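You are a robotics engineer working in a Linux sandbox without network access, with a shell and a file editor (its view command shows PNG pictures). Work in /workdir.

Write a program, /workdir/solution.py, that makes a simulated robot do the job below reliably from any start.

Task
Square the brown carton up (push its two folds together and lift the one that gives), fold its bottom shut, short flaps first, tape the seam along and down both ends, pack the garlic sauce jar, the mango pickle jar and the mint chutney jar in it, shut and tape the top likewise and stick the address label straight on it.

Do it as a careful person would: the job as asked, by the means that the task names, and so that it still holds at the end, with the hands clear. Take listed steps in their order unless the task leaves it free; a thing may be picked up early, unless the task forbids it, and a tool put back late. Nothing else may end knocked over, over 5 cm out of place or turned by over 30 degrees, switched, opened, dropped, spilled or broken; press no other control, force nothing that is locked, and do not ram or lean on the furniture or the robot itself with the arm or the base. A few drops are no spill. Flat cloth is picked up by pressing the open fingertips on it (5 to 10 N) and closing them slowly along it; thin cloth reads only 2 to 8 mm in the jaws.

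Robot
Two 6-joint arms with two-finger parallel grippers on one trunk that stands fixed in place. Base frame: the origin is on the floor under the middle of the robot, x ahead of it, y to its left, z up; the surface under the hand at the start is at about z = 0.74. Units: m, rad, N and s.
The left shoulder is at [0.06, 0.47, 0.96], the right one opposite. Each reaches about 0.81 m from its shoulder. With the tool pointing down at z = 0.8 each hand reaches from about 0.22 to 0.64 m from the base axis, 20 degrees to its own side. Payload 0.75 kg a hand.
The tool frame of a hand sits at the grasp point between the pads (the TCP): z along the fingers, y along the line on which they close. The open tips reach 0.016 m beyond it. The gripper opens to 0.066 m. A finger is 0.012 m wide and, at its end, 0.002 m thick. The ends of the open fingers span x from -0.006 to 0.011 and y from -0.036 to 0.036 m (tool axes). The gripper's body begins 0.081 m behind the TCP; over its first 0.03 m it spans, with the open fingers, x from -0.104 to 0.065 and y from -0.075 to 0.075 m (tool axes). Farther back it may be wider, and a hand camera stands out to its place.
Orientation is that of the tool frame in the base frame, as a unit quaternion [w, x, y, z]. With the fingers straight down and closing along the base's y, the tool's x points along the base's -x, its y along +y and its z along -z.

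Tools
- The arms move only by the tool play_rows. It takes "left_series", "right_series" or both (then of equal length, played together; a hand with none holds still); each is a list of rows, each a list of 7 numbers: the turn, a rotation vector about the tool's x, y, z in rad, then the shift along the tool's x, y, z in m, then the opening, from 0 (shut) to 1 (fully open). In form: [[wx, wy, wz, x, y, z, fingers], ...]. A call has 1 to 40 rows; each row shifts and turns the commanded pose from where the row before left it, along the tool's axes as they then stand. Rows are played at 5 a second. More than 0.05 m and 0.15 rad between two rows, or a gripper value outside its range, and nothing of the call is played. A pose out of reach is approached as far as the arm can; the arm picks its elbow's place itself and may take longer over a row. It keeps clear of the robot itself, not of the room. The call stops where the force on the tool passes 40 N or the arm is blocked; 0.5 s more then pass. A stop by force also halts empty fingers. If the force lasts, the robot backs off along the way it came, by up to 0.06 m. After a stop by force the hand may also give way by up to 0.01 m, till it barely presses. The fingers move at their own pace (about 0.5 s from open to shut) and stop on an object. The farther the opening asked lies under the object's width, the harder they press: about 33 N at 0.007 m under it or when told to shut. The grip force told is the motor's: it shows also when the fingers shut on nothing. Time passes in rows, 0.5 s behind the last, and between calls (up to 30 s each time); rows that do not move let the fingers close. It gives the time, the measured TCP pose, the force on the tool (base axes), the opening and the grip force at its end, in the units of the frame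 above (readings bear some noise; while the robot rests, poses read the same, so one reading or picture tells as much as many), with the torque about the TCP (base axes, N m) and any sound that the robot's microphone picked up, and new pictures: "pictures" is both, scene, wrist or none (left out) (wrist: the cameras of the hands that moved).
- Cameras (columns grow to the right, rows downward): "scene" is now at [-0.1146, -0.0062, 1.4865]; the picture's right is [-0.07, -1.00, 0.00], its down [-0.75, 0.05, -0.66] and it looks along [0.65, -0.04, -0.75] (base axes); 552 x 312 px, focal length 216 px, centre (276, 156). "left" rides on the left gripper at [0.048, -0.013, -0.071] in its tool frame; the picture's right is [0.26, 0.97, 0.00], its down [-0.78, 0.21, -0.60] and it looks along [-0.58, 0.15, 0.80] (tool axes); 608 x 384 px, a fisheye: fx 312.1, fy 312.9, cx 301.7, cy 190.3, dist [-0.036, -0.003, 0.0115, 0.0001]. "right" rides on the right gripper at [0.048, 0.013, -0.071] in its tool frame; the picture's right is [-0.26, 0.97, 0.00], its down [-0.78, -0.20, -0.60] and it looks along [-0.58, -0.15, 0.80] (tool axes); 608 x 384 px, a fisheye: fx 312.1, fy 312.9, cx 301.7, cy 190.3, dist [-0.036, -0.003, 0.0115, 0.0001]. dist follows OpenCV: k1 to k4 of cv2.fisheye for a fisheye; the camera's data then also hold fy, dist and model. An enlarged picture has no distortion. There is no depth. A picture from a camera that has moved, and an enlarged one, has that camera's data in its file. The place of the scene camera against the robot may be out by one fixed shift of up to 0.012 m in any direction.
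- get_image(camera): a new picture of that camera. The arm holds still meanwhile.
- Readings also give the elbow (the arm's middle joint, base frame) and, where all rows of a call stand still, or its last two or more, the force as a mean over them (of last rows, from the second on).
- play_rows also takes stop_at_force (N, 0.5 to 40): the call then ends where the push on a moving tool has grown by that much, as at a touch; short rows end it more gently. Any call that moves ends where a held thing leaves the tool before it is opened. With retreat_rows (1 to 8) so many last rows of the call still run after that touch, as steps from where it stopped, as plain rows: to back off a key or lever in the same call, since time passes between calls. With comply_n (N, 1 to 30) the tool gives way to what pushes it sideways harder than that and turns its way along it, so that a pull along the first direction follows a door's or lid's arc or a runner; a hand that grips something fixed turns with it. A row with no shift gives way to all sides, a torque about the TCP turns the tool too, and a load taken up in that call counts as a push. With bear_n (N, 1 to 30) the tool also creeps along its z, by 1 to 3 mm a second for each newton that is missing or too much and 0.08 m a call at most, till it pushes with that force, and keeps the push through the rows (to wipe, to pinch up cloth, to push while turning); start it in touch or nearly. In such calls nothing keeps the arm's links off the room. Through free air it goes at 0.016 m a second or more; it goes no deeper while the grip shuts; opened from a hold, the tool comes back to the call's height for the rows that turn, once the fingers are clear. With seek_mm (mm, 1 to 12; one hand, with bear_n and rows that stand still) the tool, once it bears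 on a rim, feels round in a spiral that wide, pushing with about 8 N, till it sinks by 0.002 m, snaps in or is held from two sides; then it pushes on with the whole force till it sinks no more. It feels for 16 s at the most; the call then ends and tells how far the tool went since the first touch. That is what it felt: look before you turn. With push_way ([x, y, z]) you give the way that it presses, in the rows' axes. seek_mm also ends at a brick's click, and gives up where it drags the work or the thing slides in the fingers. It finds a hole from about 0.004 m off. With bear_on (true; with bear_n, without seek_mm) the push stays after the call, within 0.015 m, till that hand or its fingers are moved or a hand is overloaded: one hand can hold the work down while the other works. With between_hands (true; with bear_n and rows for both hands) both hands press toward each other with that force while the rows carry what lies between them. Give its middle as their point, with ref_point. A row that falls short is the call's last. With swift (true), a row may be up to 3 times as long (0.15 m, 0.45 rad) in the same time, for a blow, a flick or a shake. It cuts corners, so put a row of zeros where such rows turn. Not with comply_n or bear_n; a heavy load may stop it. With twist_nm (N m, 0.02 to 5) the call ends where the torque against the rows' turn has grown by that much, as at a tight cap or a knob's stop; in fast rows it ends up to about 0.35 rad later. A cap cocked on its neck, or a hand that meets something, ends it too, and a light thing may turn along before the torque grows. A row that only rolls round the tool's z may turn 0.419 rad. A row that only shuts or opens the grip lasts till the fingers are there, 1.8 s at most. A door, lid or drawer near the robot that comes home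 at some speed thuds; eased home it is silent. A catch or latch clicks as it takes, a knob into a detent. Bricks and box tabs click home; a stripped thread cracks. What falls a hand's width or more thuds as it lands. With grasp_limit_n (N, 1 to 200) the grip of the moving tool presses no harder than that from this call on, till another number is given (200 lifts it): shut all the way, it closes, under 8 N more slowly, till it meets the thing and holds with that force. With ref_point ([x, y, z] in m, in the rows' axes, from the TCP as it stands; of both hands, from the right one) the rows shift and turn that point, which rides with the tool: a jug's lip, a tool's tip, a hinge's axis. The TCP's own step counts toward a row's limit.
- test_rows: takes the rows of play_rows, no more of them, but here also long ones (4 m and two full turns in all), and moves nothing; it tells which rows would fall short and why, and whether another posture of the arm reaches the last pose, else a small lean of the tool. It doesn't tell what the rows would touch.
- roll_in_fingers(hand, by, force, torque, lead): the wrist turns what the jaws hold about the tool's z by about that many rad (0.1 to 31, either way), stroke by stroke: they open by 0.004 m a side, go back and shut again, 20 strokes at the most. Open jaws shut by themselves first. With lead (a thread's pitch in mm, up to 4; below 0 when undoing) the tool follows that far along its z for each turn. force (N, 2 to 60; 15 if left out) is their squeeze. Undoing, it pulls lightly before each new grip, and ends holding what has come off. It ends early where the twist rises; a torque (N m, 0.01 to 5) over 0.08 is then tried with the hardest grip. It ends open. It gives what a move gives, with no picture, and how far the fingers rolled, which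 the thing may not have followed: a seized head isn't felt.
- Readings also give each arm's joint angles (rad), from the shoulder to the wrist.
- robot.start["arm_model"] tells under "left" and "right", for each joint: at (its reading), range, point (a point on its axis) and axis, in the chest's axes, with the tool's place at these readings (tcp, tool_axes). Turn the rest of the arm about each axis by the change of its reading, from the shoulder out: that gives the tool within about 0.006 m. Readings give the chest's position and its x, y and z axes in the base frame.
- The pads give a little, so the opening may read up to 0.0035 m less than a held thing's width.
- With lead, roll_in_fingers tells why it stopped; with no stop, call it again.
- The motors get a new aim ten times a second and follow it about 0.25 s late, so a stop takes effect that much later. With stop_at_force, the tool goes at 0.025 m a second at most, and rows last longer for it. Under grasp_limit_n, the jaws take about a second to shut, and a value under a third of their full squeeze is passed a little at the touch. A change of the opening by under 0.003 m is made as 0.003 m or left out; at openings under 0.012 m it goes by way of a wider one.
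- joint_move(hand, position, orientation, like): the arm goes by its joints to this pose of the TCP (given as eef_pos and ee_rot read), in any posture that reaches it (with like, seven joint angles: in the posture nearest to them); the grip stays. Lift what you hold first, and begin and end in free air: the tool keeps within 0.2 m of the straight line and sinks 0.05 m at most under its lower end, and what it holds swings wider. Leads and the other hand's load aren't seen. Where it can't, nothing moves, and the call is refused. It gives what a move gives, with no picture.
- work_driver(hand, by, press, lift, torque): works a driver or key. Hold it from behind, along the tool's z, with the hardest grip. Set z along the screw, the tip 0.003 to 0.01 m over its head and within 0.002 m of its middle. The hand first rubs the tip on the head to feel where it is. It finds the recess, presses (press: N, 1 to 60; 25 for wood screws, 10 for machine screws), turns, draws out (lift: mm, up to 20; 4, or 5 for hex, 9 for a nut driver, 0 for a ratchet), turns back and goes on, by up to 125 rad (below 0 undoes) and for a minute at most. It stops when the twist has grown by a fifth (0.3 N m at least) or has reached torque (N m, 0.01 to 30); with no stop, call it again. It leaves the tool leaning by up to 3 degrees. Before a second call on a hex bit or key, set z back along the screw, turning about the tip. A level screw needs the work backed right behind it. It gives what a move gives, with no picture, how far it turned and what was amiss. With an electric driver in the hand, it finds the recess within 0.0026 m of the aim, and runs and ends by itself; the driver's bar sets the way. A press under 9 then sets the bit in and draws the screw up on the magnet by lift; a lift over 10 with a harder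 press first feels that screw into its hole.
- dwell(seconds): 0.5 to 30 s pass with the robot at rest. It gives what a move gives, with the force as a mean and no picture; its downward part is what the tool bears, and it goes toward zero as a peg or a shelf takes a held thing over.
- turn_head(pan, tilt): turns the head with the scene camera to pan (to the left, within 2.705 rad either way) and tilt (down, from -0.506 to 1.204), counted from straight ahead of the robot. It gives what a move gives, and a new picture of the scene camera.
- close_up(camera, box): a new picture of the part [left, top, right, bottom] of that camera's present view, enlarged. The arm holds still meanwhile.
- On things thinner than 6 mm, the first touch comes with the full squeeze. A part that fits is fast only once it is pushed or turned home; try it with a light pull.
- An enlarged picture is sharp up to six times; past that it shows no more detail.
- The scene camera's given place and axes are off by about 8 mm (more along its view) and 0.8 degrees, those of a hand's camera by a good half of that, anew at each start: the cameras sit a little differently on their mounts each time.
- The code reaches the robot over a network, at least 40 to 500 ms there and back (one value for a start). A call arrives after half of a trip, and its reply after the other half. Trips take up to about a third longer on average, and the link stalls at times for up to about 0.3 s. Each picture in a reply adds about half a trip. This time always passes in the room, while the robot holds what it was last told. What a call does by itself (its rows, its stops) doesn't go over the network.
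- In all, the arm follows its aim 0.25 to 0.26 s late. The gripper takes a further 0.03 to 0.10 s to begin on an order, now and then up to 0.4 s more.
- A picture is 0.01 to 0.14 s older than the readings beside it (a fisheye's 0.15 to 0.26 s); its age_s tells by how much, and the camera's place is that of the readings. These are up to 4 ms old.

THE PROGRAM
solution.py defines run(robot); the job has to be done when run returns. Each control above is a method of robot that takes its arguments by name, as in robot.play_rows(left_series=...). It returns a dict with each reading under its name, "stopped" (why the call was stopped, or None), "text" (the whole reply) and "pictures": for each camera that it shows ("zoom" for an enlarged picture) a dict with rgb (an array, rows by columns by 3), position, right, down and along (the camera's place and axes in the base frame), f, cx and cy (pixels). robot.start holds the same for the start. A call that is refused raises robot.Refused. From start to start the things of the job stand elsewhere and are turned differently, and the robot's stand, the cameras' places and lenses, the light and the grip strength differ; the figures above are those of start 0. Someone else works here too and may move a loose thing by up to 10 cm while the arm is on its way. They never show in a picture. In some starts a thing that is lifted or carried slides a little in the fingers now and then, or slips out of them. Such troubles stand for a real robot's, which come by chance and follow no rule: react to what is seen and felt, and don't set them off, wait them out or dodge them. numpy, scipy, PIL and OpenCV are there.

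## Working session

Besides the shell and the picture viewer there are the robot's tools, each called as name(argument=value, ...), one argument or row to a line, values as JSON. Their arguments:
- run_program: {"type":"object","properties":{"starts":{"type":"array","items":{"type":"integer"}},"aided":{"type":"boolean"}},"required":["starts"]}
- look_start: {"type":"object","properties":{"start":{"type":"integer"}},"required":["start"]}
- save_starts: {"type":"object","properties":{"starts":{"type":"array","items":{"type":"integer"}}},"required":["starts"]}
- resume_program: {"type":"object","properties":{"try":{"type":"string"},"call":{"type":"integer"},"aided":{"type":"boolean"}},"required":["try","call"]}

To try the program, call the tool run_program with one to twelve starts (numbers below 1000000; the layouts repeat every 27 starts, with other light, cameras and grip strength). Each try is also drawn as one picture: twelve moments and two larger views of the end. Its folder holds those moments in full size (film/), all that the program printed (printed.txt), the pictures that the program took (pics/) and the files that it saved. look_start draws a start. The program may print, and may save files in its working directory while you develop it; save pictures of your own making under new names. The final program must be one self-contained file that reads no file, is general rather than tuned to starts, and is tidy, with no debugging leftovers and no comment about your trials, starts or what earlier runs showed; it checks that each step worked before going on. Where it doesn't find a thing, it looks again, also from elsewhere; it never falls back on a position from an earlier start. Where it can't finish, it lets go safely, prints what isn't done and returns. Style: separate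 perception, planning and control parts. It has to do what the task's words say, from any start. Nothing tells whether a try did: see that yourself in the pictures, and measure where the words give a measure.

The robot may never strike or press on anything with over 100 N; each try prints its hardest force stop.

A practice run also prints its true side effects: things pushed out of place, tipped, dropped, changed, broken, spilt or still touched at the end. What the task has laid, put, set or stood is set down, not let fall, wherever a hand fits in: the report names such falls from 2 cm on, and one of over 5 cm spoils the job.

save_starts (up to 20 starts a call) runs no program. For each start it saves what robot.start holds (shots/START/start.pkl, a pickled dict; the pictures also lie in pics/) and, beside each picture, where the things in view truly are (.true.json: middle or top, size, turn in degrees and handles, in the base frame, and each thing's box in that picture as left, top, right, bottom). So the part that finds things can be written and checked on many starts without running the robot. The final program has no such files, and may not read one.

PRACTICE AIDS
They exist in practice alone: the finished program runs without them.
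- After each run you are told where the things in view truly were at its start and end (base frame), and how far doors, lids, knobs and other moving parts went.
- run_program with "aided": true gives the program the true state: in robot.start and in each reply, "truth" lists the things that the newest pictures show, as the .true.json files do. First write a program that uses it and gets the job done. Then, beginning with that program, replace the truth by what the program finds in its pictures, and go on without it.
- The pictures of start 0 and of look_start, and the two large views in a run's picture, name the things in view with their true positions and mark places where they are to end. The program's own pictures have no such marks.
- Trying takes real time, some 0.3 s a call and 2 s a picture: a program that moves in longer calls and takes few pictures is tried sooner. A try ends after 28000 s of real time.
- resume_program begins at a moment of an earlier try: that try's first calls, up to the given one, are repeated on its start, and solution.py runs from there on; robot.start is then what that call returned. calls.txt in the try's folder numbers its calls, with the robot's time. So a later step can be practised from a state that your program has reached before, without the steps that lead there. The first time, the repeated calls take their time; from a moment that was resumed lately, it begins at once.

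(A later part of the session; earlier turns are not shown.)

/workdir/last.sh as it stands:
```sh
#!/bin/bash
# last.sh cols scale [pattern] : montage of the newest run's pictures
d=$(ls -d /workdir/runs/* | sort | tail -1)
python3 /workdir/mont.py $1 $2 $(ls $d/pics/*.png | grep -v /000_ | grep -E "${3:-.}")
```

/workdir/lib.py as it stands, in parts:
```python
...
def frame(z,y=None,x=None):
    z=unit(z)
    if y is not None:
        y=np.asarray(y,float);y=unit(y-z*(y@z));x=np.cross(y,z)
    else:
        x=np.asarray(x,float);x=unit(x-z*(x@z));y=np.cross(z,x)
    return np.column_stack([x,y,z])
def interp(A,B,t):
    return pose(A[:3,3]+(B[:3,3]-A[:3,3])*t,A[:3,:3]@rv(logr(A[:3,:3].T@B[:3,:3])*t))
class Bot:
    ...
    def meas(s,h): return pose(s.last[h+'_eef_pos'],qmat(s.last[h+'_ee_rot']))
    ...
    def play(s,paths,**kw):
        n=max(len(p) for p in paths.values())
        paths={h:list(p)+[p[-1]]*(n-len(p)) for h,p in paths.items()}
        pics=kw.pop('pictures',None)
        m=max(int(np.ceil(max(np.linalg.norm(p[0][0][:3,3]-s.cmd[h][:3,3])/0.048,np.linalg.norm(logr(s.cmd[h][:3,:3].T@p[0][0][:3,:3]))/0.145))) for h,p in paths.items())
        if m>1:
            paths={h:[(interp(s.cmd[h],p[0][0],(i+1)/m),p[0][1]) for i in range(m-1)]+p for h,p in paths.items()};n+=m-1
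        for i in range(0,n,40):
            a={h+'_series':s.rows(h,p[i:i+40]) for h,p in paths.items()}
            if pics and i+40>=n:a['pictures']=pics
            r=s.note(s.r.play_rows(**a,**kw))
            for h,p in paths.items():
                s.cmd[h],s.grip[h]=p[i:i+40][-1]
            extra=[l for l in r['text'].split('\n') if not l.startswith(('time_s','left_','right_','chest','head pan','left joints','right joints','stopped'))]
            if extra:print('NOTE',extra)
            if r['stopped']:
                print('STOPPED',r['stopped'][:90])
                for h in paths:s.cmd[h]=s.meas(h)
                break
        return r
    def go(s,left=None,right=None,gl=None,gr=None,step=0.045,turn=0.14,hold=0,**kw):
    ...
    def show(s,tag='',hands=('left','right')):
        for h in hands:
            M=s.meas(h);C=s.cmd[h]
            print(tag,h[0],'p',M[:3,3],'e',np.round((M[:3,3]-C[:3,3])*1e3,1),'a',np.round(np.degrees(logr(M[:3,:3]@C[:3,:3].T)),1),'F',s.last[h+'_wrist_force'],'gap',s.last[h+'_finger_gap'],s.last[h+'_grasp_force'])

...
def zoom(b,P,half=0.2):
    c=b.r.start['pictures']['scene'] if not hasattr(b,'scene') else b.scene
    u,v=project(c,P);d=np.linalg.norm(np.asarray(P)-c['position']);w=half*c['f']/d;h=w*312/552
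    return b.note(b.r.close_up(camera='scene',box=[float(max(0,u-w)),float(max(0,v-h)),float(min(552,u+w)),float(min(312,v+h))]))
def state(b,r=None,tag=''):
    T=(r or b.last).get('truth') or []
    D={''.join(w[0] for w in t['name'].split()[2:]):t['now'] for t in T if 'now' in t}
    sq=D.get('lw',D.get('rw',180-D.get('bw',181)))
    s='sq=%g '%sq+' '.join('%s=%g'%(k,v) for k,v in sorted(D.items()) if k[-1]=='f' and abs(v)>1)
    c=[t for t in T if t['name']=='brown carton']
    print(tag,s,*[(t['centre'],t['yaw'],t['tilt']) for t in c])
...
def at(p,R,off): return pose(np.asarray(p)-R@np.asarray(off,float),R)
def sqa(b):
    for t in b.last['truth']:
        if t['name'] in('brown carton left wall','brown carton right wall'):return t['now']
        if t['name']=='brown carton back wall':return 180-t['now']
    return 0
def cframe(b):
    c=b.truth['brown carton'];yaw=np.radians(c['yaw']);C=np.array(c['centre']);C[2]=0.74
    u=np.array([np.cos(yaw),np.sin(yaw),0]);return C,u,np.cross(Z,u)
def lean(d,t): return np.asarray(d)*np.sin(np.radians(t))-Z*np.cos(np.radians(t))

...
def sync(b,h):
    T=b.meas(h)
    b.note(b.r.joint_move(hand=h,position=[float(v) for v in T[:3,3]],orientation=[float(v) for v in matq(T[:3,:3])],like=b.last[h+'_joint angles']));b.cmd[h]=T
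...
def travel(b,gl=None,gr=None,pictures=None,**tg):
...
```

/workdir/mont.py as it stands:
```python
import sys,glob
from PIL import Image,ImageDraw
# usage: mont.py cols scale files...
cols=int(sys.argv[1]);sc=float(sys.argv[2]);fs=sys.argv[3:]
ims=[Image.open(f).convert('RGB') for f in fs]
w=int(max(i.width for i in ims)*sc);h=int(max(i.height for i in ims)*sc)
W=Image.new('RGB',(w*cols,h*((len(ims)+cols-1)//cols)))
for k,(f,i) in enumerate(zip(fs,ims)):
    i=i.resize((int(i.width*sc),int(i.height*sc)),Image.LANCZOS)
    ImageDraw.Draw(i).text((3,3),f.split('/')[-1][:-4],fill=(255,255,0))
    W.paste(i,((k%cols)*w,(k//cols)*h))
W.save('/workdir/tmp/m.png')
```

run_program(
  starts=[0],
  aided=true,
)

```text
start 0: the program ran to its end; ended at 47 s after 24 calls; force stops 4, the hardest at 45 N; side effects: none; picture: runs/016_start0/film.png
truly, at the start (base frame, m): brown carton middle [0.442, -0.068, 0.742], turned -69.0 degrees; garlic sauce jar middle [0.42, 0.348, 0.782], turned -90.0 degrees; brown carton inside top [0.401, -0.085, 0.813], turned -69.0 degrees; mango pickle jar middle [0.42, 0.268, 0.782], turned -90.0 degrees; mint chutney jar middle [0.42, 0.188, 0.782], turned -90.0 degrees; address label middle [0.56, 0.224, 0.815], turned -101.0 degrees; brown carton left bottom flap middle [0.353, -0.066, 0.748], turned to 0.0 degrees (shut 90.0, open 0.0); brown carton front bottom flap middle [0.362, -0.1, 0.742], turned to 0.0 degrees (shut 90.0, open 0.0); brown carton left wall middle [0.429, -0.036, 0.748], turned to 2.0 degrees (shut 90.0, open 0.0); brown carton left top flap middle [0.506, -0.006, 0.748], turned to 0.0 degrees (shut 90.0, open 0.0); brown carton front top flap middle [0.523, -0.037, 0.742], turned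 to 0.0 degrees (shut 90.0, open 0.0); brown carton back bottom flap middle [0.413, -0.23, 0.751], turned to 0.0 degrees (shut 90.0, open 0.0); brown carton back wall middle [0.493, -0.199, 0.751], turned to 178.0 degrees (shut 90.0, open 0.0); preserves board middle [0.42, 0.268, 0.744], turned -90.0 degrees; brown carton back top flap middle [0.574, -0.167, 0.751], turned to 0.0 degrees (shut 90.0, open 0.0); label feeder middle [0.592, 0.217, 0.777], turned -101.0 degrees
truly, at the end (base frame, m): brown carton middle [0.473, -0.077, 0.742], turned -75.0 degrees; garlic sauce jar middle [0.42, 0.348, 0.782], turned -90.0 degrees; brown carton inside top [0.43, -0.089, 0.813], turned -75.0 degrees; mango pickle jar middle [0.42, 0.268, 0.782], turned -90.0 degrees; mint chutney jar middle [0.42, 0.188, 0.782], turned -90.0 degrees; address label middle [0.56, 0.224, 0.815], turned -101.0 degrees; brown carton left wall middle [0.464, -0.043, 0.748], turned to 2.0 degrees (shut 90.0, open 0.0); brown carton left bottom flap middle [0.384, -0.065, 0.748], turned to 0.2 degrees (shut 90.0, open 0.0); brown carton left top flap middle [0.543, -0.021, 0.748], turned to 0.1 degrees (shut 90.0, open 0.0); brown carton front bottom flap middle [0.39, -0.1, 0.742], turned to 0.1 degrees (shut 90.0, open 0.0); brown carton front top flap middle [0.557, -0.054, 0.742], turned to 0.3 degrees (shut 90.0, open 0.0); brown carton back wall middle [0.511, -0.212, 0.751], turned to 178.0 degrees (shut 90.0, open 0.0); brown carton back bottom flap middle [0.427, -0.235, 0.75], turned to 0.4 degrees (shut 90.0, open 0.0); brown carton back top flap middle [0.594, -0.189, 0.75], turned to 0.5 degrees (shut 90.0, open 0.0); label feeder middle [0.592, 0.217, 0.777], turned -101.0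 degrees; brown carton right top flap middle [0.599, -0.224, 0.744], turned to -0.0 degrees (shut 90.0, open 0.0)
truly, parts that move: brown carton left bottom flap turns from 90 (shut) to 0 (open) degrees: 0 at the start, 0 to 0.2 on the way, 0.2 at the end; brown carton front bottom flap turns from 90 (shut) to 0 (open) degrees: 0 at the start, 0 to 0.1 on the way, 0.1 at the end; brown carton left wall turns from 90 (shut) to 0 (open) degrees: 2 at the start, 2 to 10.7 on the way, 2 at the end; brown carton left top flap turns from 90 (shut) to 0 (open) degrees: 0 at the start, 0 to 0.1 on the way, 0.1 at the end; brown carton front top flap turns from 90 (shut) to 0 (open) degrees: 0 at the start, 0 to 0.3 on the way, 0.3 at the end; brown carton back bottom flap turns from 90 (shut) to 0 (open) degrees: 0 at the start, 0 to 0.4 on the way, 0.4 at the end; brown carton back wall turns from 90 (shut) to 0 (open) degrees: 178 at the start, 169.3 to 178 on the way, 178 at the end; brown carton back top flap turns from 90 (shut) to 0 (open) degrees: 0 at the start, 0 to 0.5 on the way, 0.5 at the end
PED stopped in row 4 (left hand): the force on the tool passed its limit at 40 N (the readings
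 l p [0.4048 0.0297 0.7688] e [0. 0. 0.] a [0. 0. 0.] F [1.9, -1.4, 2.8] gap 0.0659 0.1
 r p [ 0.5394 -0.3229  0.7553] e [0. 0. 0.] a [0. 0. 0.] F [1.5, 1.3, 1.2] gap 0.0659 0.0
NOTE ['stops so far: 1, the hardest at 40 N']
0.025 [-14.0, 19.2, 9.2] [16.2, -2.9, 0.6] [  6. -14.   1.] sq=2  ([0.442, -0.06, 0.742], -70.0, 0)
NOTE ['stops so far: 1, the hardest at 40 N']
0.04 [-9.9, 15.6, 10.4] [13.4, -10.5, -8.1] [  7. -29. -12.] sq=2  ([0.441, -0.06, 0.744], -71.0, 1)
NOTE ['stops so far: 1, the hardest at 40 N']
0.05 [-12.9, 20.3, 11.0] [9.1, -18.0, -6.1] [ 10. -37. -10.] sq=9.7  ([0.441, -0.06, 0.742], -71.0, 0)
NOTE ['stops so far: 1, the hardest at 40 N']
18 [-10.9, 17.1, 9.2] [5.5, -4.0, -6.2] [ -1. -13. -12.] sq=10.7  ([0.442, -0.06, 0.746], -71.0, 3)
NOTE ['stops so far: 1, the hardest at 40 N']
closed [9.7, -7.9, 5.0] [6.3, -6.6, -6.0] [  2. -19. -11.] sq=2  ([0.443, -0.064, 0.753], -71.0, 6)
NOTE ['stops so far: 1, the hardest at 40 N']
45 [1.1, 6.4, 9.5] [1.5, -18.6, -1.9] [  7. -35. -10.] sq=2.1  ([0.443, -0.059, 0.771], -70.0, 16)
NOTE ['stops so far: 1, the hardest at 40 N']
75 [-7.7, 25.5, 22.4] [-2.3, -27.3, 9.3] [ 16. -42.   9.] sq=2.1  ([0.46, -0.073, 0.789], -71.0, 27)
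NOTE ['stops so far: 2, the hardest at 44 N']
STOPPED stopped in row 4 (left hand): the force on the tool passed its limit at 44 N (the readings
95 [1.5, -0.5, 0.4] [3.4, -0.8, 0.3] [0. 0. 0.] sq=2  ([0.464, -0.076, 0.789], -72.0, 27)
NOTE ['stops so far: 3, the hardest at 45 N']
STOPPED stopped in row 3 (left hand): the force on the tool passed its limit at 45 N (the readings
115 [8.5, -7.7, -5.2] [-4.2, -3.0, -1.0] [0. 0. 0.] sq=2  ([0.469, -0.08, 0.788], -72.0, 26)
NOTE ['stops so far: 4, the hardest at 45 N']
STOPPED stopped in row 4 (right hand): the force on the tool passed its limit at 40 N (the reading
100 [-1.5, 2.3, 0.9] [-9.4, -0.9, -1.7] [0. 0. 0.] sq=2  ([0.473, -0.073, 0.786], -73.0, 25)
NOTE ['stops so far: 4, the hardest at 45 N']
85 [-6.3, 12.5, 7.5] [-9.5, -20.3, 6.6] [ 16. -32.  10.] sq=2  ([0.473, -0.071, 0.791], -74.0, 28)
NOTE ['stops so far: 4, the hardest at 45 N']
70 [-3.0, 6.4, 1.8] [-18.9, -3.5, 0.9] [ 2. -4.  7.] sq=2  ([0.473, -0.072, 0.789], -74.0, 27)
NOTE ['stops so far: 4, the hardest at 45 N']
off [-1.6, 3.5, 1.7] [-3.7, 1.6, -7.5] [ -3.   1. -17.] sq=2  ([0.473, -0.077, 0.742], -75.0, 0)
 sq=2  ([0.473, -0.077, 0.742], -75.0, 0)
100.23867607116699
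```

```bash
cd /workdir; ./last.sh 3 0.85
```

```text
(no output)
```

View /workdir/tmp/m.png

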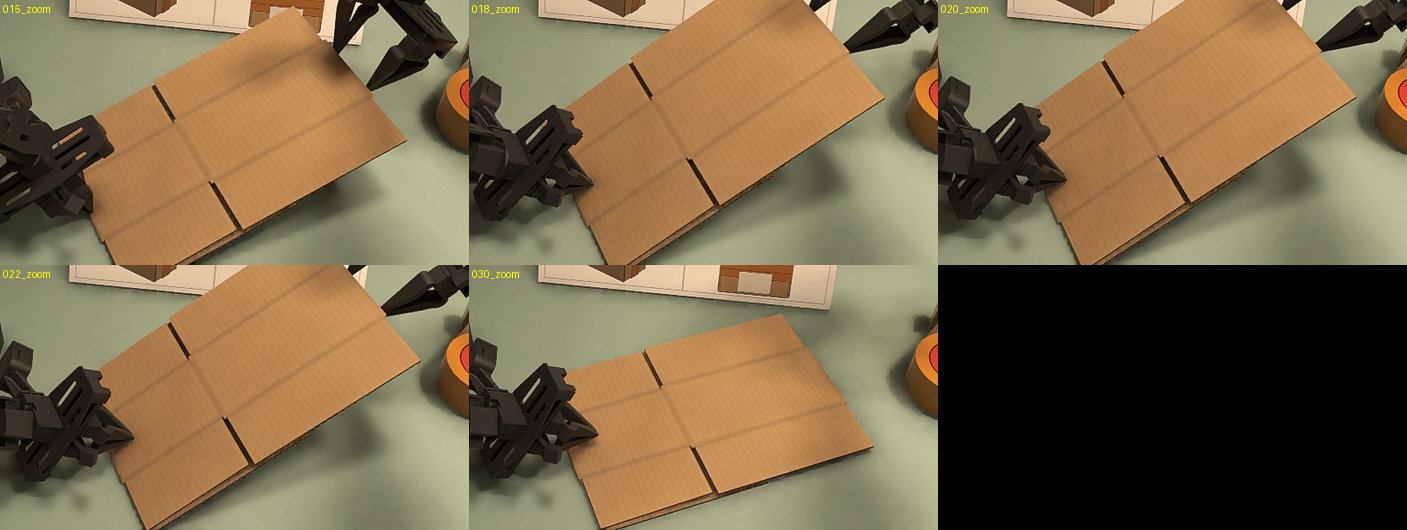

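```bash
cd /workdir; sed -i "s/'head pan',/'head pan','stops so far',/" lib.py
cat >> lib.py <<'EOF'
def brief(b,tag):
    r=b.last;state(b,r,'%s FL%s FR%s eR%s'%(tag,np.round(r['left_wrist_force']),np.round(r['right_wrist_force']),np.round((b.meas('right')-b.cmd['right'])[:3,3]*1e3)))
EOF
cat > solution.py <<'EOF'
import sys,time
sys.path.insert(0,'/workdir')
from lib import *
def run(robot):
    t0=time.time()
    b=Bot(robot)
    C,u,a=cframe(b)
    sync(b,'left');sync(b,'right')
    RL=lambda t:frame(lean(u,t),y=-u);OL=lambda g:[0.002,0.001+0.033*g,0.016]
    RR=lambda t:frame(lean(-u,t),y=-a);OR=[-0.006,0,0.016]
    Lf=C-0.105*u;H=C+0.105*u;Rf=C+0.245*u
    travel(b,left=at(Lf-0.025*u+Z*0.15,RL(25),OL(1)),right=at(Rf+0.025*u+Z*0.15,RR(0),OR))
    b.go(left=at(Lf-0.025*u+Z*0.03,RL(25),OL(1)),right=at(Rf+0.025*u+Z*0.03,RR(0),OR))
    b.go(left=at(Lf-0.018*u-Z*0.001,RL(25),OL(1)),right=at(Rf+0.02*u-Z*0.002,RR(0),OR),step=0.01);b.show()
    for d,zl,zr in ((0.025,0,0),(0.04,0,0.02),(0.05,0,0.03),(0.06,0,0.04),(0.07,0.0,0.04)):
        r=b.go(left=at(Lf-0.005*u+Z*zl,RL(25),OL(1)),right=at(Rf-d*u+Z*(zr-0.002),RR(0),OR),step=0.004);brief(b,d)
        if r['stopped'] or sqa(b)>3:break
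    if sqa(b)<3:
        zoom(b,C+0.07*u+Z*0.05,0.28);return
    def both(th):
        t=np.radians(th);ph=np.arctan2(0.14*np.sin(t),0.21+0.14*np.cos(t))*np.clip((th-12)/30,0,1)
        A=H+0.21*(-np.cos(ph)*u+np.sin(ph)*Z);Cc=H+0.14*(np.cos(t-ph)*u+np.sin(t-ph)*Z)
        g=np.interp(th,[20,60],[1,0.5])
        return (at(A-0.005*u+Z*np.interp(th,[12,30],[0,0.008]),RL(np.interp(th,[12,40,90],[25,42,70])),OL(g)),g),(at(Cc-np.interp(th,[12,40,70],[0.045,0.025,0.012])*u+Z*0.008,RR(np.interp(th,[12,80],[0,55])),OR),1)
    last=12
    for th in (30,60,90,120,90,60):
        ts=np.linspace(last,th,11)[1:]
        b.play({'left':[both(t)[0] for t in ts],'right':[both(t)[1] for t in ts]});last=th
        zoom(b,C+0.07*u+Z*0.1,0.3);brief(b,th)
    print(time.time()-t0)
EOF
```

```text
(no output)
```

run_program(
  starts=[0],
  aided=true,
)

```text
start 0: the program ran to its end; ended at 18 s after 11 calls; force stops 0; side effects: carton is still touched; carton back is still touched; picture: runs/017_start0/film.png
truly, at the start (base frame, m): brown carton middle [0.442, -0.068, 0.742], turned -69.0 degrees; garlic sauce jar middle [0.42, 0.348, 0.782], turned -90.0 degrees; brown carton inside top [0.401, -0.085, 0.813], turned -69.0 degrees; mango pickle jar middle [0.42, 0.268, 0.782], turned -90.0 degrees; mint chutney jar middle [0.42, 0.188, 0.782], turned -90.0 degrees; address label middle [0.56, 0.224, 0.815], turned -101.0 degrees; brown carton left bottom flap middle [0.353, -0.066, 0.748], turned to 0.0 degrees (shut 90.0, open 0.0); brown carton front bottom flap middle [0.362, -0.1, 0.742], turned to 0.0 degrees (shut 90.0, open 0.0); brown carton left wall middle [0.429, -0.036, 0.748], turned to 2.0 degrees (shut 90.0, open 0.0); brown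 carton left top flap middle [0.506, -0.006, 0.748], turned to 0.0 degrees (shut 90.0, open 0.0); brown carton front top flap middle [0.523, -0.037, 0.742], turned to 0.0 degrees (shut 90.0, open 0.0); brown carton back bottom flap middle [0.413, -0.23, 0.751], turned to 0.0 degrees (shut 90.0, open 0.0); brown carton back wall middle [0.493, -0.199, 0.751], turned to 178.0 degrees (shut 90.0, open 0.0); preserves board middle [0.42, 0.268, 0.744], turned -90.0 degrees; brown carton back top flap middle [0.574, -0.167, 0.751], turned to 0.0 degrees (shut 90.0, open 0.0); label feeder middle [0.592, 0.217, 0.777], turned -101.0 degrees
truly, at the end (base frame, m): brown carton middle [0.438, -0.057, 0.747], turned -72.0 degrees; garlic sauce jar middle [0.42, 0.348, 0.782], turned -90.0 degrees; brown carton inside top [0.395, -0.067, 0.818], turned -72.0 degrees; mango pickle jar middle [0.42, 0.268, 0.782], turned -90.0 degrees; mint chutney jar middle [0.42, 0.188, 0.782], turned -90.0 degrees; address label middle [0.56, 0.224, 0.815], turned -101.0 degrees; brown carton left wall middle [0.428, -0.023, 0.751], turned to 2.0 degrees (shut 90.0, open 0.0); brown carton right wall middle [0.491, -0.224, 0.757], turned to 2.0 degrees (shut 90.0, open 0.0); brown carton left bottom flap middle [0.349, -0.048, 0.751], turned to 0.0 degrees (shut 90.0, open 0.0); brown carton left top flap middle [0.506, 0.001, 0.751], turned to 0.0 degrees (shut 90.0, open 0.0); brown carton right top flap middle [0.569, -0.199, 0.757], turned to -0.0 degrees (shut 90.0, open 0.0); brown carton back wall middle [0.48, -0.19, 0.762], turned to 178.0 degrees (shut 90.0, open 0.0); brown carton right bottom flap middle [0.412, -0.249, 0.757], turned to -0.0 degrees (shut 90.0, open 0.0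); brown carton front bottom flap middle [0.356, -0.083, 0.747], turned to 0.1 degrees (shut 90.0, open 0.0); brown carton front top flap middle [0.521, -0.031, 0.747], turned to 0.1 degrees (shut 90.0, open 0.0); brown carton back top flap middle [0.563, -0.164, 0.762], turned to 0.0 degrees (shut 90.0, open 0.0)
truly, parts that move: brown carton left bottom flap turns from 90 (shut) to 0 (open) degrees: 0 at the start, 0 to 0 on the way, 0 at the end; brown carton front bottom flap turns from 90 (shut) to 0 (open) degrees: 0 at the start, 0 to 0.1 on the way, 0.1 at the end; brown carton left wall turns from 90 (shut) to 0 (open) degrees: 2 at the start, 2 to 2 on the way, 2 at the end; brown carton left top flap turns from 90 (shut) to 0 (open) degrees: 0 at the start, 0 to 0 on the way, 0 at the end; brown carton front top flap turns from 90 (shut) to 0 (open) degrees: 0 at the start, 0 to 0.1 on the way, 0.1 at the end; brown carton back bottom flap turns from 90 (shut) to 0 (open) degrees: 0 at the start, 0 to 0 on the way, 0 at the end; brown carton back wall turns from 90 (shut) to 0 (open) degrees: 178 at the start, 178 to 178 on the way, 178 at the end; brown carton back top flap turns from 90 (shut) to 0 (open) degrees: 0 at the start, 0 to 0 on the way, 0 at the end
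 l p [0.4045 0.0316 0.7687] e [-3.9  6.5  0.8] a [ 0.9  0.8 -0. ] F [-16.0, 21.2, 20.9] gap 0.0659 0.4
 r p [ 0.5396 -0.323   0.7551] e [ 0.5 -2.   1.1] a [-0.2  0.3 -0.1] F [9.9, 2.7, 12.0] gap 0.0659 0.0
0.025 FL[-16.  24.  17.] FR[  8. -12.  13.] eR[ 10. -23.   1.] sq=2  ([0.442, -0.068, 0.742], -69.0, 0)
0.04 FL[-15.  22.  17.] FR[16. -9. -6.] eR[  6. -26. -18.] sq=2  ([0.439, -0.057, 0.742], -72.0, 0)
0.05 FL[-14.  22.  19.] FR[ 16. -15.  -8.] eR[  6. -36. -23.] sq=2  ([0.438, -0.057, 0.743], -72.0, 1)
0.06 FL[-13.  21.  18.] FR[  4. -23.  -7.] eR[  9. -45. -24.] sq=2  ([0.438, -0.057, 0.746], -73.0, 2)
0.07 FL[-13.  20.  18.] FR[  3. -28.  -5.] eR[ 13. -54. -22.] sq=2  ([0.438, -0.057, 0.747], -72.0, 3)
```

```bash
cd /workdir; ./last.sh 3 0.85
```

```text
(no output)
```

View /workdir/tmp/m.png

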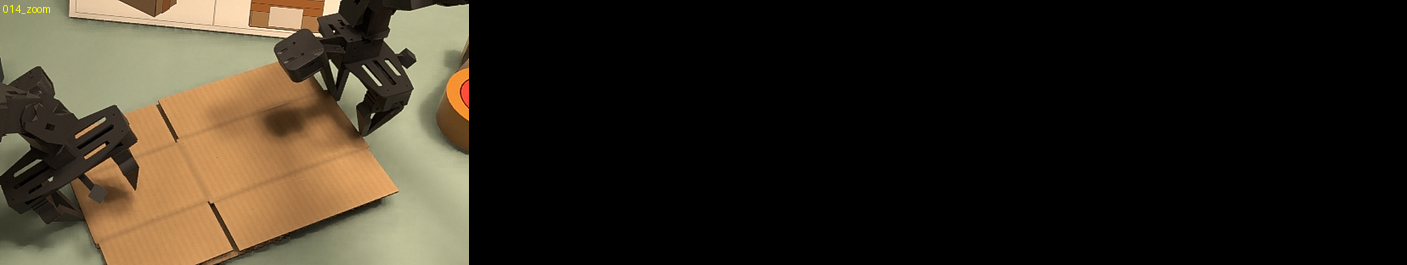

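```bash
cd /workdir; cat lib.py; cat solution.py
```

```text
import numpy as np
from scipy.spatial.transform import Rotation as Rot
np.set_printoptions(precision=4,suppress=True,linewidth=160)
def unit(v):
    v=np.asarray(v,float); return v/np.linalg.norm(v)
def qmat(q): return Rot.from_quat([q[1],q[2],q[3],q[0]]).as_matrix()
def matq(R):
    x,y,z,w=Rot.from_matrix(R).as_quat(); return [w,x,y,z]
def rv(v): return Rot.from_rotvec(np.asarray(v,float)).as_matrix()
def logr(R): return Rot.from_matrix(R).as_rotvec()
def pose(p,R):
    T=np.eye(4);T[:3,:3]=R;T[:3,3]=p;return T
def frame(z,y=None,x=None):
    z=unit(z)
    if y is not None:
        y=np.asarray(y,float);y=unit(y-z*(y@z));x=np.cross(y,z)
    else:
        x=np.asarray(x,float);x=unit(x-z*(x@z));y=np.cross(z,x)
    return np.column_stack([x,y,z])
def interp(A,B,t):
    return pose(A[:3,3]+(B[:3,3]-A[:3,3])*t,A[:3,:3]@rv(logr(A[:3,:3].T@B[:3,:3])*t))
class Bot:
    def __init__(s,robot):
        s.r=robot;s.last=robot.start
        s.cmd={h:s.meas(h) for h in('left','right')}
        s.grip={h:min(1,s.last[h+'_finger_gap']/0.066) for h in('left','right')}
        s.truth={}
        s.note(s.last)
    def note(s,r):
        if 'left_eef_pos' in r: s.last=r
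        for t in r.get('truth') or []: s.truth[t['name']]=t
        return r
    def meas(s,h): return pose(s.last[h+'_eef_pos'],qmat(s.last[h+'_ee_rot']))
    def rows(s,h,path):
        out=[];C=s.cmd[h]
        for T,g in path:
            D=np.linalg.inv(C)@T
            out.append([*map(float,logr(D[:3,:3])),*map(float,D[:3,3]),float(g)]);C=T
        return out
    def play(s,paths,**kw):
        n=max(len(p) for p in paths.values())
        paths={h:list(p)+[p[-1]]*(n-len(p)) for h,p in paths.items()}
        pics=kw.pop('pictures',None)
        m=max(int(np.ceil(max(np.linalg.norm(p[0][0][:3,3]-s.cmd[h][:3,3])/0.048,np.linalg.norm(logr(s.cmd[h][:3,:3].T@p[0][0][:3,:3]))/0.145))) for h,p in paths.items())
        if m>1:
            paths={h:[(interp(s.cmd[h],p[0][0],(i+1)/m),p[0][1]) for i in range(m-1)]+p for h,p in paths.items()};n+=m-1
        for i in range(0,n,40):
            a={h+'_series':s.rows(h,p[i:i+40]) for h,p in paths.items()}
            if pics and i+40>=n:a['pictures']=pics
            r=s.note(s.r.play_rows(**a,**kw))
            for h,p in paths.items():
                s.cmd[h],s.grip[h]=p[i:i+40][-1]
            extra=[l for l in r['text'].split('\n') if not l.startswith(('time_s','left_','right_','chest','head pan','stops so far','left joints','right joints','stopped'))]
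            if extra:print('NOTE',extra)
            if r['stopped']:
                print('STOPPED',r['stopped'][:90])
                for h in paths:s.cmd[h]=s.meas(h)
                break
        return r
    def go(s,left=None,right=None,gl=None,gr=None,step=0.045,turn=0.14,hold=0,**kw):
        tg={h:(T,g) for h,T,g in(('left',left,gl),('right',right,gr)) if T is not None or g is not None}
        n=1
        for h,(T,g) in tg.items():
            if T is None:continue
            C=s.cmd[h]
            n=max(n,int(np.ceil(np.linalg.norm(T[:3,3]-C[:3,3])/step)),int(np.ceil(np.linalg.norm(logr(C[:3,:3].T@T[:3,:3]))/turn)))
        paths={}
        for h,(T,g) in tg.items():
            T=s.cmd[h] if T is None else T;g=s.grip[h] if g is None else g
            paths[h]=[(interp(s.cmd[h],T,(i+1)/n),g) for i in range(n)]+[(T,g)]*hold
        return s.play(paths,**kw)
    def show(s,tag='',hands=('left','right')):
        for h in hands:
            M=s.meas(h);C=s.cmd[h]
            print(tag,h[0],'p',M[:3,3],'e',np.round((M[:3,3]-C[:3,3])*1e3,1),'a',np.round(np.degrees(logr(M[:3,:3]@C[:3,:3].T)),1),'F',s.last[h+'_wrist_force'],'gap',s.last[h+'_finger_gap'],s.last[h+'_grasp_force'])

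def project(cam,P):
    P=np.asarray(P,float)-np.asarray(cam['position'])
    x,y,z=P@np.asarray(cam['right']),P@np.asarray(cam['down']),P@np.asarray(cam['along'])
    if cam.get('model')=='fisheye':
        r=np.hypot(x,y)+1e-12;t=np.arctan2(r,z);k=cam['dist']
        s=t*(1+k[0]*t**2+k[1]*t**4+k[2]*t**6+k[3]*t**8)/r
        return np.stack([cam['cx']+cam['f']*x*s,cam['cy']+cam['fy']*y*s],-1)
    return np.stack([cam['cx']+cam['f']*x/z,cam['cy']+cam['f']*y/z],-1)
def ray(cam,uv):
    uv=np.asarray(uv,float)
    x=(uv[...,0]-cam['cx'])/cam['f'];y=(uv[...,1]-cam['cy'])/cam.get('fy',cam['f']);z=np.ones_like(x)
    if cam.get('model')=='fisheye':
        d=np.hypot(x,y)+1e-12;t=d.copy();k=cam['dist']
        for _ in range(8):t=d/(1+k[0]*t**2+k[1]*t**4+k[2]*t**6+k[3]*t**8)
        x,y,z=x/d*np.sin(t),y/d*np.sin(t),np.cos(t)
    v=x[...,None]*np.asarray(cam['right'])+y[...,None]*np.asarray(cam['down'])+z[...,None]*np.asarray(cam['along'])
    return v/np.linalg.norm(v,axis=-1,keepdims=True)
def hit(cam,uv,z):
    v=ray(cam,uv);p=np.asarray(cam['position'])
    return p+v*((z-p[2])/v[...,2])[...,None]
def loadpic(f):
    import json,cv2
    c=json.load(open(f[:-4]+'.json'));c['rgb']=cv2.imread(f)[...,::-1].copy();return c
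def topview(cam,z,x0,x1,y0,y1,res,grid=None):
    import cv2
    X,Y=np.meshgrid(np.arange(x1,x0,-res),np.arange(y1,y0,-res),indexing='ij')
    uv=project(cam,np.stack([X,Y,X*0+z],-1)).astype(np.float32)-0.5
    im=cv2.remap(np.ascontiguousarray(cam['rgb']),uv[...,0],uv[...,1],cv2.INTER_CUBIC)
    if grid:
        for x in np.arange(np.ceil(x0/grid)*grid,x1,grid):
            r=int(round((x1-x)/res));im[r:r+1,::3]=(255,255,255);cv2.putText(im,'%.2f'%x,(2,r-2),0,0.35,(255,255,0))
        for y in np.arange(np.ceil(y0/grid)*grid,y1,grid):
            c=int(round((y1-y)/res));im[::3,c:c+1]=(255,255,255);cv2.putText(im,'%.2f'%y,(c+2,10),0,0.35,(255,255,0))
    return im
# kinematics
SH={'left':np.array([0.06,0.47,0.96]),'right':np.array([0.06,-0.47,0.96])}
LU,LF,LT,OFF=0.3059,0.300,0.1997,np.arctan2(0.06,0.3)
LO=np.array([-3.054,-1.815,0.035,-3.054,-1.8326,-3.054]);HI=np.array([3.054,1.2217,3.106,3.054,2.199,3.054])
def Rz(a):c,s=np.cos(a),np.sin(a);return np.array([[c,-s,0],[s,c,0],[0,0,1]])
def Ry(a):c,s=np.cos(a),np.sin(a);return np.array([[c,0,s],[0,1,0],[-s,0,c]])
def Rx(a):c,s=np.cos(a),np.sin(a);return np.array([[1,0,0],[0,c,-s],[0,s,c]])
def fk(h,q):
    m=1 if h=='right' else -1
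    A=Rz(m*q[0]);e=SH[h]+A@Ry(q[1]+OFF)@[0,0,LU];B=A@Ry(q[1]+q[2]);w=e+B@[0,0,LF]
    R=B@Rz(m*q[3])@Ry(q[4])@Rz(m*q[5])
    return pose(w+R[:,2]*LT,R),e,w
def ik(h,T,near=None):
    m=1 if h=='right' else -1
    d=T[:3,3]-T[:3,2]*LT-SH[h];r=np.hypot(d[0],d[1]);D=np.linalg.norm(d)
    if D>LU+LF-1e-4:return None
    q0=np.arctan2(d[1],d[0]);a=np.arctan2(r,d[2])
    u=a-np.arccos((LU**2+D*D-LF**2)/(2*LU*D));f=a+np.arccos((LF**2+D*D-LU**2)/(2*LF*D))
    M=(Rz(q0)@Ry(f)).T@T[:3,:3]
    out=[]
    for s in(1,-1):
        b=s*np.arccos(np.clip(M[2,2],-1,1));a4=np.arctan2(s*M[1,2],s*M[0,2]);a6=np.arctan2(s*M[2,1],-s*M[2,0])
        q=np.array([m*q0,u-OFF,f-u+OFF,m*a4,b,m*a6])
        if near is not None:
            q[[3,5]]+=2*np.pi*np.round((near[[3,5]]-q[[3,5]])/(2*np.pi))
        out.append(q)
    if near is None:return out[0]
    return min(out,key=lambda q:np.abs(q-near).sum())
def q6(a):return np.array(a)[[0,1,3,4,5,6]]
Z=np.array([0,0,1.0])
def tip(p,R,d=0.016): return pose(np.asarray(p)-R[:,2]*d,R)
def zoom(b,P,half=0.2):
    c=b.r.start['pictures']['scene'] if not hasattr(b,'scene') else b.scene
    u,v=project(c,P);d=np.linalg.norm(np.asarray(P)-c['position']);w=half*c['f']/d;h=w*312/552
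    return b.note(b.r.close_up(camera='scene',box=[float(max(0,u-w)),float(max(0,v-h)),float(min(552,u+w)),float(min(312,v+h))]))
def state(b,r=None,tag=''):
    T=(r or b.last).get('truth') or []
    D={''.join(w[0] for w in t['name'].split()[2:]):t['now'] for t in T if 'now' in t}
    sq=D.get('lw',D.get('rw',180-D.get('bw',181)))
    s='sq=%g '%sq+' '.join('%s=%g'%(k,v) for k,v in sorted(D.items()) if k[-1]=='f' and abs(v)>1)
    c=[t for t in T if t['name']=='brown carton']
    print(tag,s,*[(t['centre'],t['yaw'],t['tilt']) for t in c])
def wzoom(b,h,P,half,show=None):
    c=b.r.get_image(camera=h)['pictures'][h]
    u,v=project(c,P);w=half*c['f']/np.linalg.norm(np.asarray(P)-c['position'])
    w=max(w,40);hh=w*384/608
    return b.r.close_up(camera=h,box=[float(max(0,u-w)),float(max(0,v-hh)),float(min(608,u+w)),float(min(384,v+hh))])
def at(p,R,off): return pose(np.asarray(p)-R@np.asarray(off,float),R)
def sqa(b):
    for t in b.last['truth']:
        if t['name'] in('brown carton left wall','brown carton right wall'):return t['now']
        if t['name']=='brown carton back wall':return 180-t['now']
    return 0
def cframe(b):
    c=b.truth['brown carton'];yaw=np.radians(c['yaw']);C=np.array(c['centre']);C[2]=0.74
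    u=np.array([np.cos(yaw),np.sin(yaw),0]);return C,u,np.cross(Z,u)
def lean(d,t): return np.asarray(d)*np.sin(np.radians(t))-Z*np.cos(np.radians(t))

def qnow(b,h): return q6(b.last[h+'_joint angles'])
def sync(b,h):
    T=b.meas(h)
    b.note(b.r.joint_move(hand=h,position=[float(v) for v in T[:3,3]],orientation=[float(v) for v in matq(T[:3,:3])],like=b.last[h+'_joint angles']));b.cmd[h]=T
def jpath(h,q0,q1):
    P=[fk(h,q0+(q1-q0)*t)[0] for t in np.linspace(0,1,41)]
    s=max(max(np.linalg.norm(B[:3,3]-A[:3,3])/0.045,np.linalg.norm(logr(A[:3,:3].T@B[:3,:3]))/0.14) for A,B in zip(P,P[1:]))*40
    return max(1,int(np.ceil(max(s,np.abs(q1-q0).max()/0.2))))
def travel(b,gl=None,gr=None,pictures=None,**tg):
    Q={h:(ik(h,b.cmd[h],qnow(b,h)),ik(h,T)) for h,T in tg.items()}
    for h,(q0,q1) in Q.items():
        assert q1 is not None,h+' unreachable'
        assert (q1>LO).all() and (q1<HI).all(),(h,q1)
    n=max(jpath(h,*q) for h,q in Q.items())
    g={'left':b.grip['left'] if gl is None else gl,'right':b.grip['right'] if gr is None else gr}
    return b.play({h:[(fk(h,q0+(q1-q0)*(i+1)/n)[0],g[h]) for i in range(n)] for h,(q0,q1) in Q.items()},pictures=pictures)
def brief(b,tag):
    r=b.last;state(b,r,'%s FL%s FR%s eR%s'%(tag,np.round(r['left_wrist_force']),np.round(r['right_wrist_force']),np.round((b.meas('right')-b.cmd['right'])[:3,3]*1e3)))
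import sys,time
sys.path.insert(0,'/workdir')
from lib import *
def run(robot):
    t0=time.time()
    b=Bot(robot)
    C,u,a=cframe(b)
    sync(b,'left');sync(b,'right')
    RL=lambda t:frame(lean(u,t),y=-u);OL=lambda g:[0.002,0.001+0.033*g,0.016]
    RR=lambda t:frame(lean(-u,t),y=-a);OR=[-0.006,0,0.016]
    Lf=C-0.105*u;H=C+0.105*u;Rf=C+0.245*u
    travel(b,left=at(Lf-0.025*u+Z*0.15,RL(25),OL(1)),right=at(Rf+0.025*u+Z*0.15,RR(0),OR))
    b.go(left=at(Lf-0.025*u+Z*0.03,RL(25),OL(1)),right=at(Rf+0.025*u+Z*0.03,RR(0),OR))
    b.go(left=at(Lf-0.018*u-Z*0.001,RL(25),OL(1)),right=at(Rf+0.02*u-Z*0.002,RR(0),OR),step=0.01);b.show()
    for d,zl,zr in ((0.025,0,0),(0.04,0,0.02),(0.05,0,0.03),(0.06,0,0.04),(0.07,0.0,0.04)):
        r=b.go(left=at(Lf-0.005*u+Z*zl,RL(25),OL(1)),right=at(Rf-d*u+Z*(zr-0.002),RR(0),OR),step=0.004);brief(b,d)
        if r['stopped'] or sqa(b)>3:break
    if sqa(b)<3:
        zoom(b,C+0.07*u+Z*0.05,0.28);return
    def both(th):
        t=np.radians(th);ph=np.arctan2(0.14*np.sin(t),0.21+0.14*np.cos(t))*np.clip((th-12)/30,0,1)
        A=H+0.21*(-np.cos(ph)*u+np.sin(ph)*Z);Cc=H+0.14*(np.cos(t-ph)*u+np.sin(t-ph)*Z)
        g=np.interp(th,[20,60],[1,0.5])
        return (at(A-0.005*u+Z*np.interp(th,[12,30],[0,0.008]),RL(np.interp(th,[12,40,90],[25,42,70])),OL(g)),g),(at(Cc-np.interp(th,[12,40,70],[0.045,0.025,0.012])*u+Z*0.008,RR(np.interp(th,[12,80],[0,55])),OR),1)
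    last=12
    for th in (30,60,90,120,90,60):
        ts=np.linspace(last,th,11)[1:]
        b.play({'left':[both(t)[0] for t in ts],'right':[both(t)[1] for t in ts]});last=th
        zoom(b,C+0.07*u+Z*0.1,0.3);brief(b,th)
    print(time.time()-t0)
```

View /workdir/start0/pics/000_scene.png

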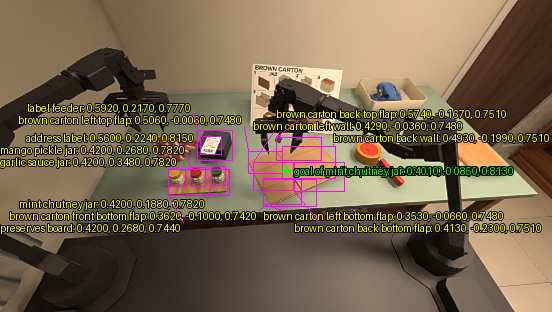

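```bash
cd /workdir; ls runs | tail -20; ls runs/014_start0; head -c 3000 runs/014_start0/printed.txt; cat runs/014_start0/calls.txt | head -5; ls runs/017_start0; python3 -c "
import json
for t in json.load(open('shots/0/pics/000_scene.true.json')): print(t)
" 2>&1 | cut -c1-330
```

```text
003_start0
004_start0
005_start0
006_start0
007_start0
008_start0
009_start0
010_start0
011_start0
012_start0
013_start0
014_start0
014_start1
015_start0
016_start0
017_start0
calls.txt
film
film.png
log.pkl
pics
printed.txt
solution.py
203.19261932373047
1 8.6 s play_rows
2 12.1 s play_rows
3 13.2 s dwell
4 14.7 s play_rows
5 15.9 s dwell
calls.txt
film
film.png
pics
printed.txt
solution.py
time_s
things
```

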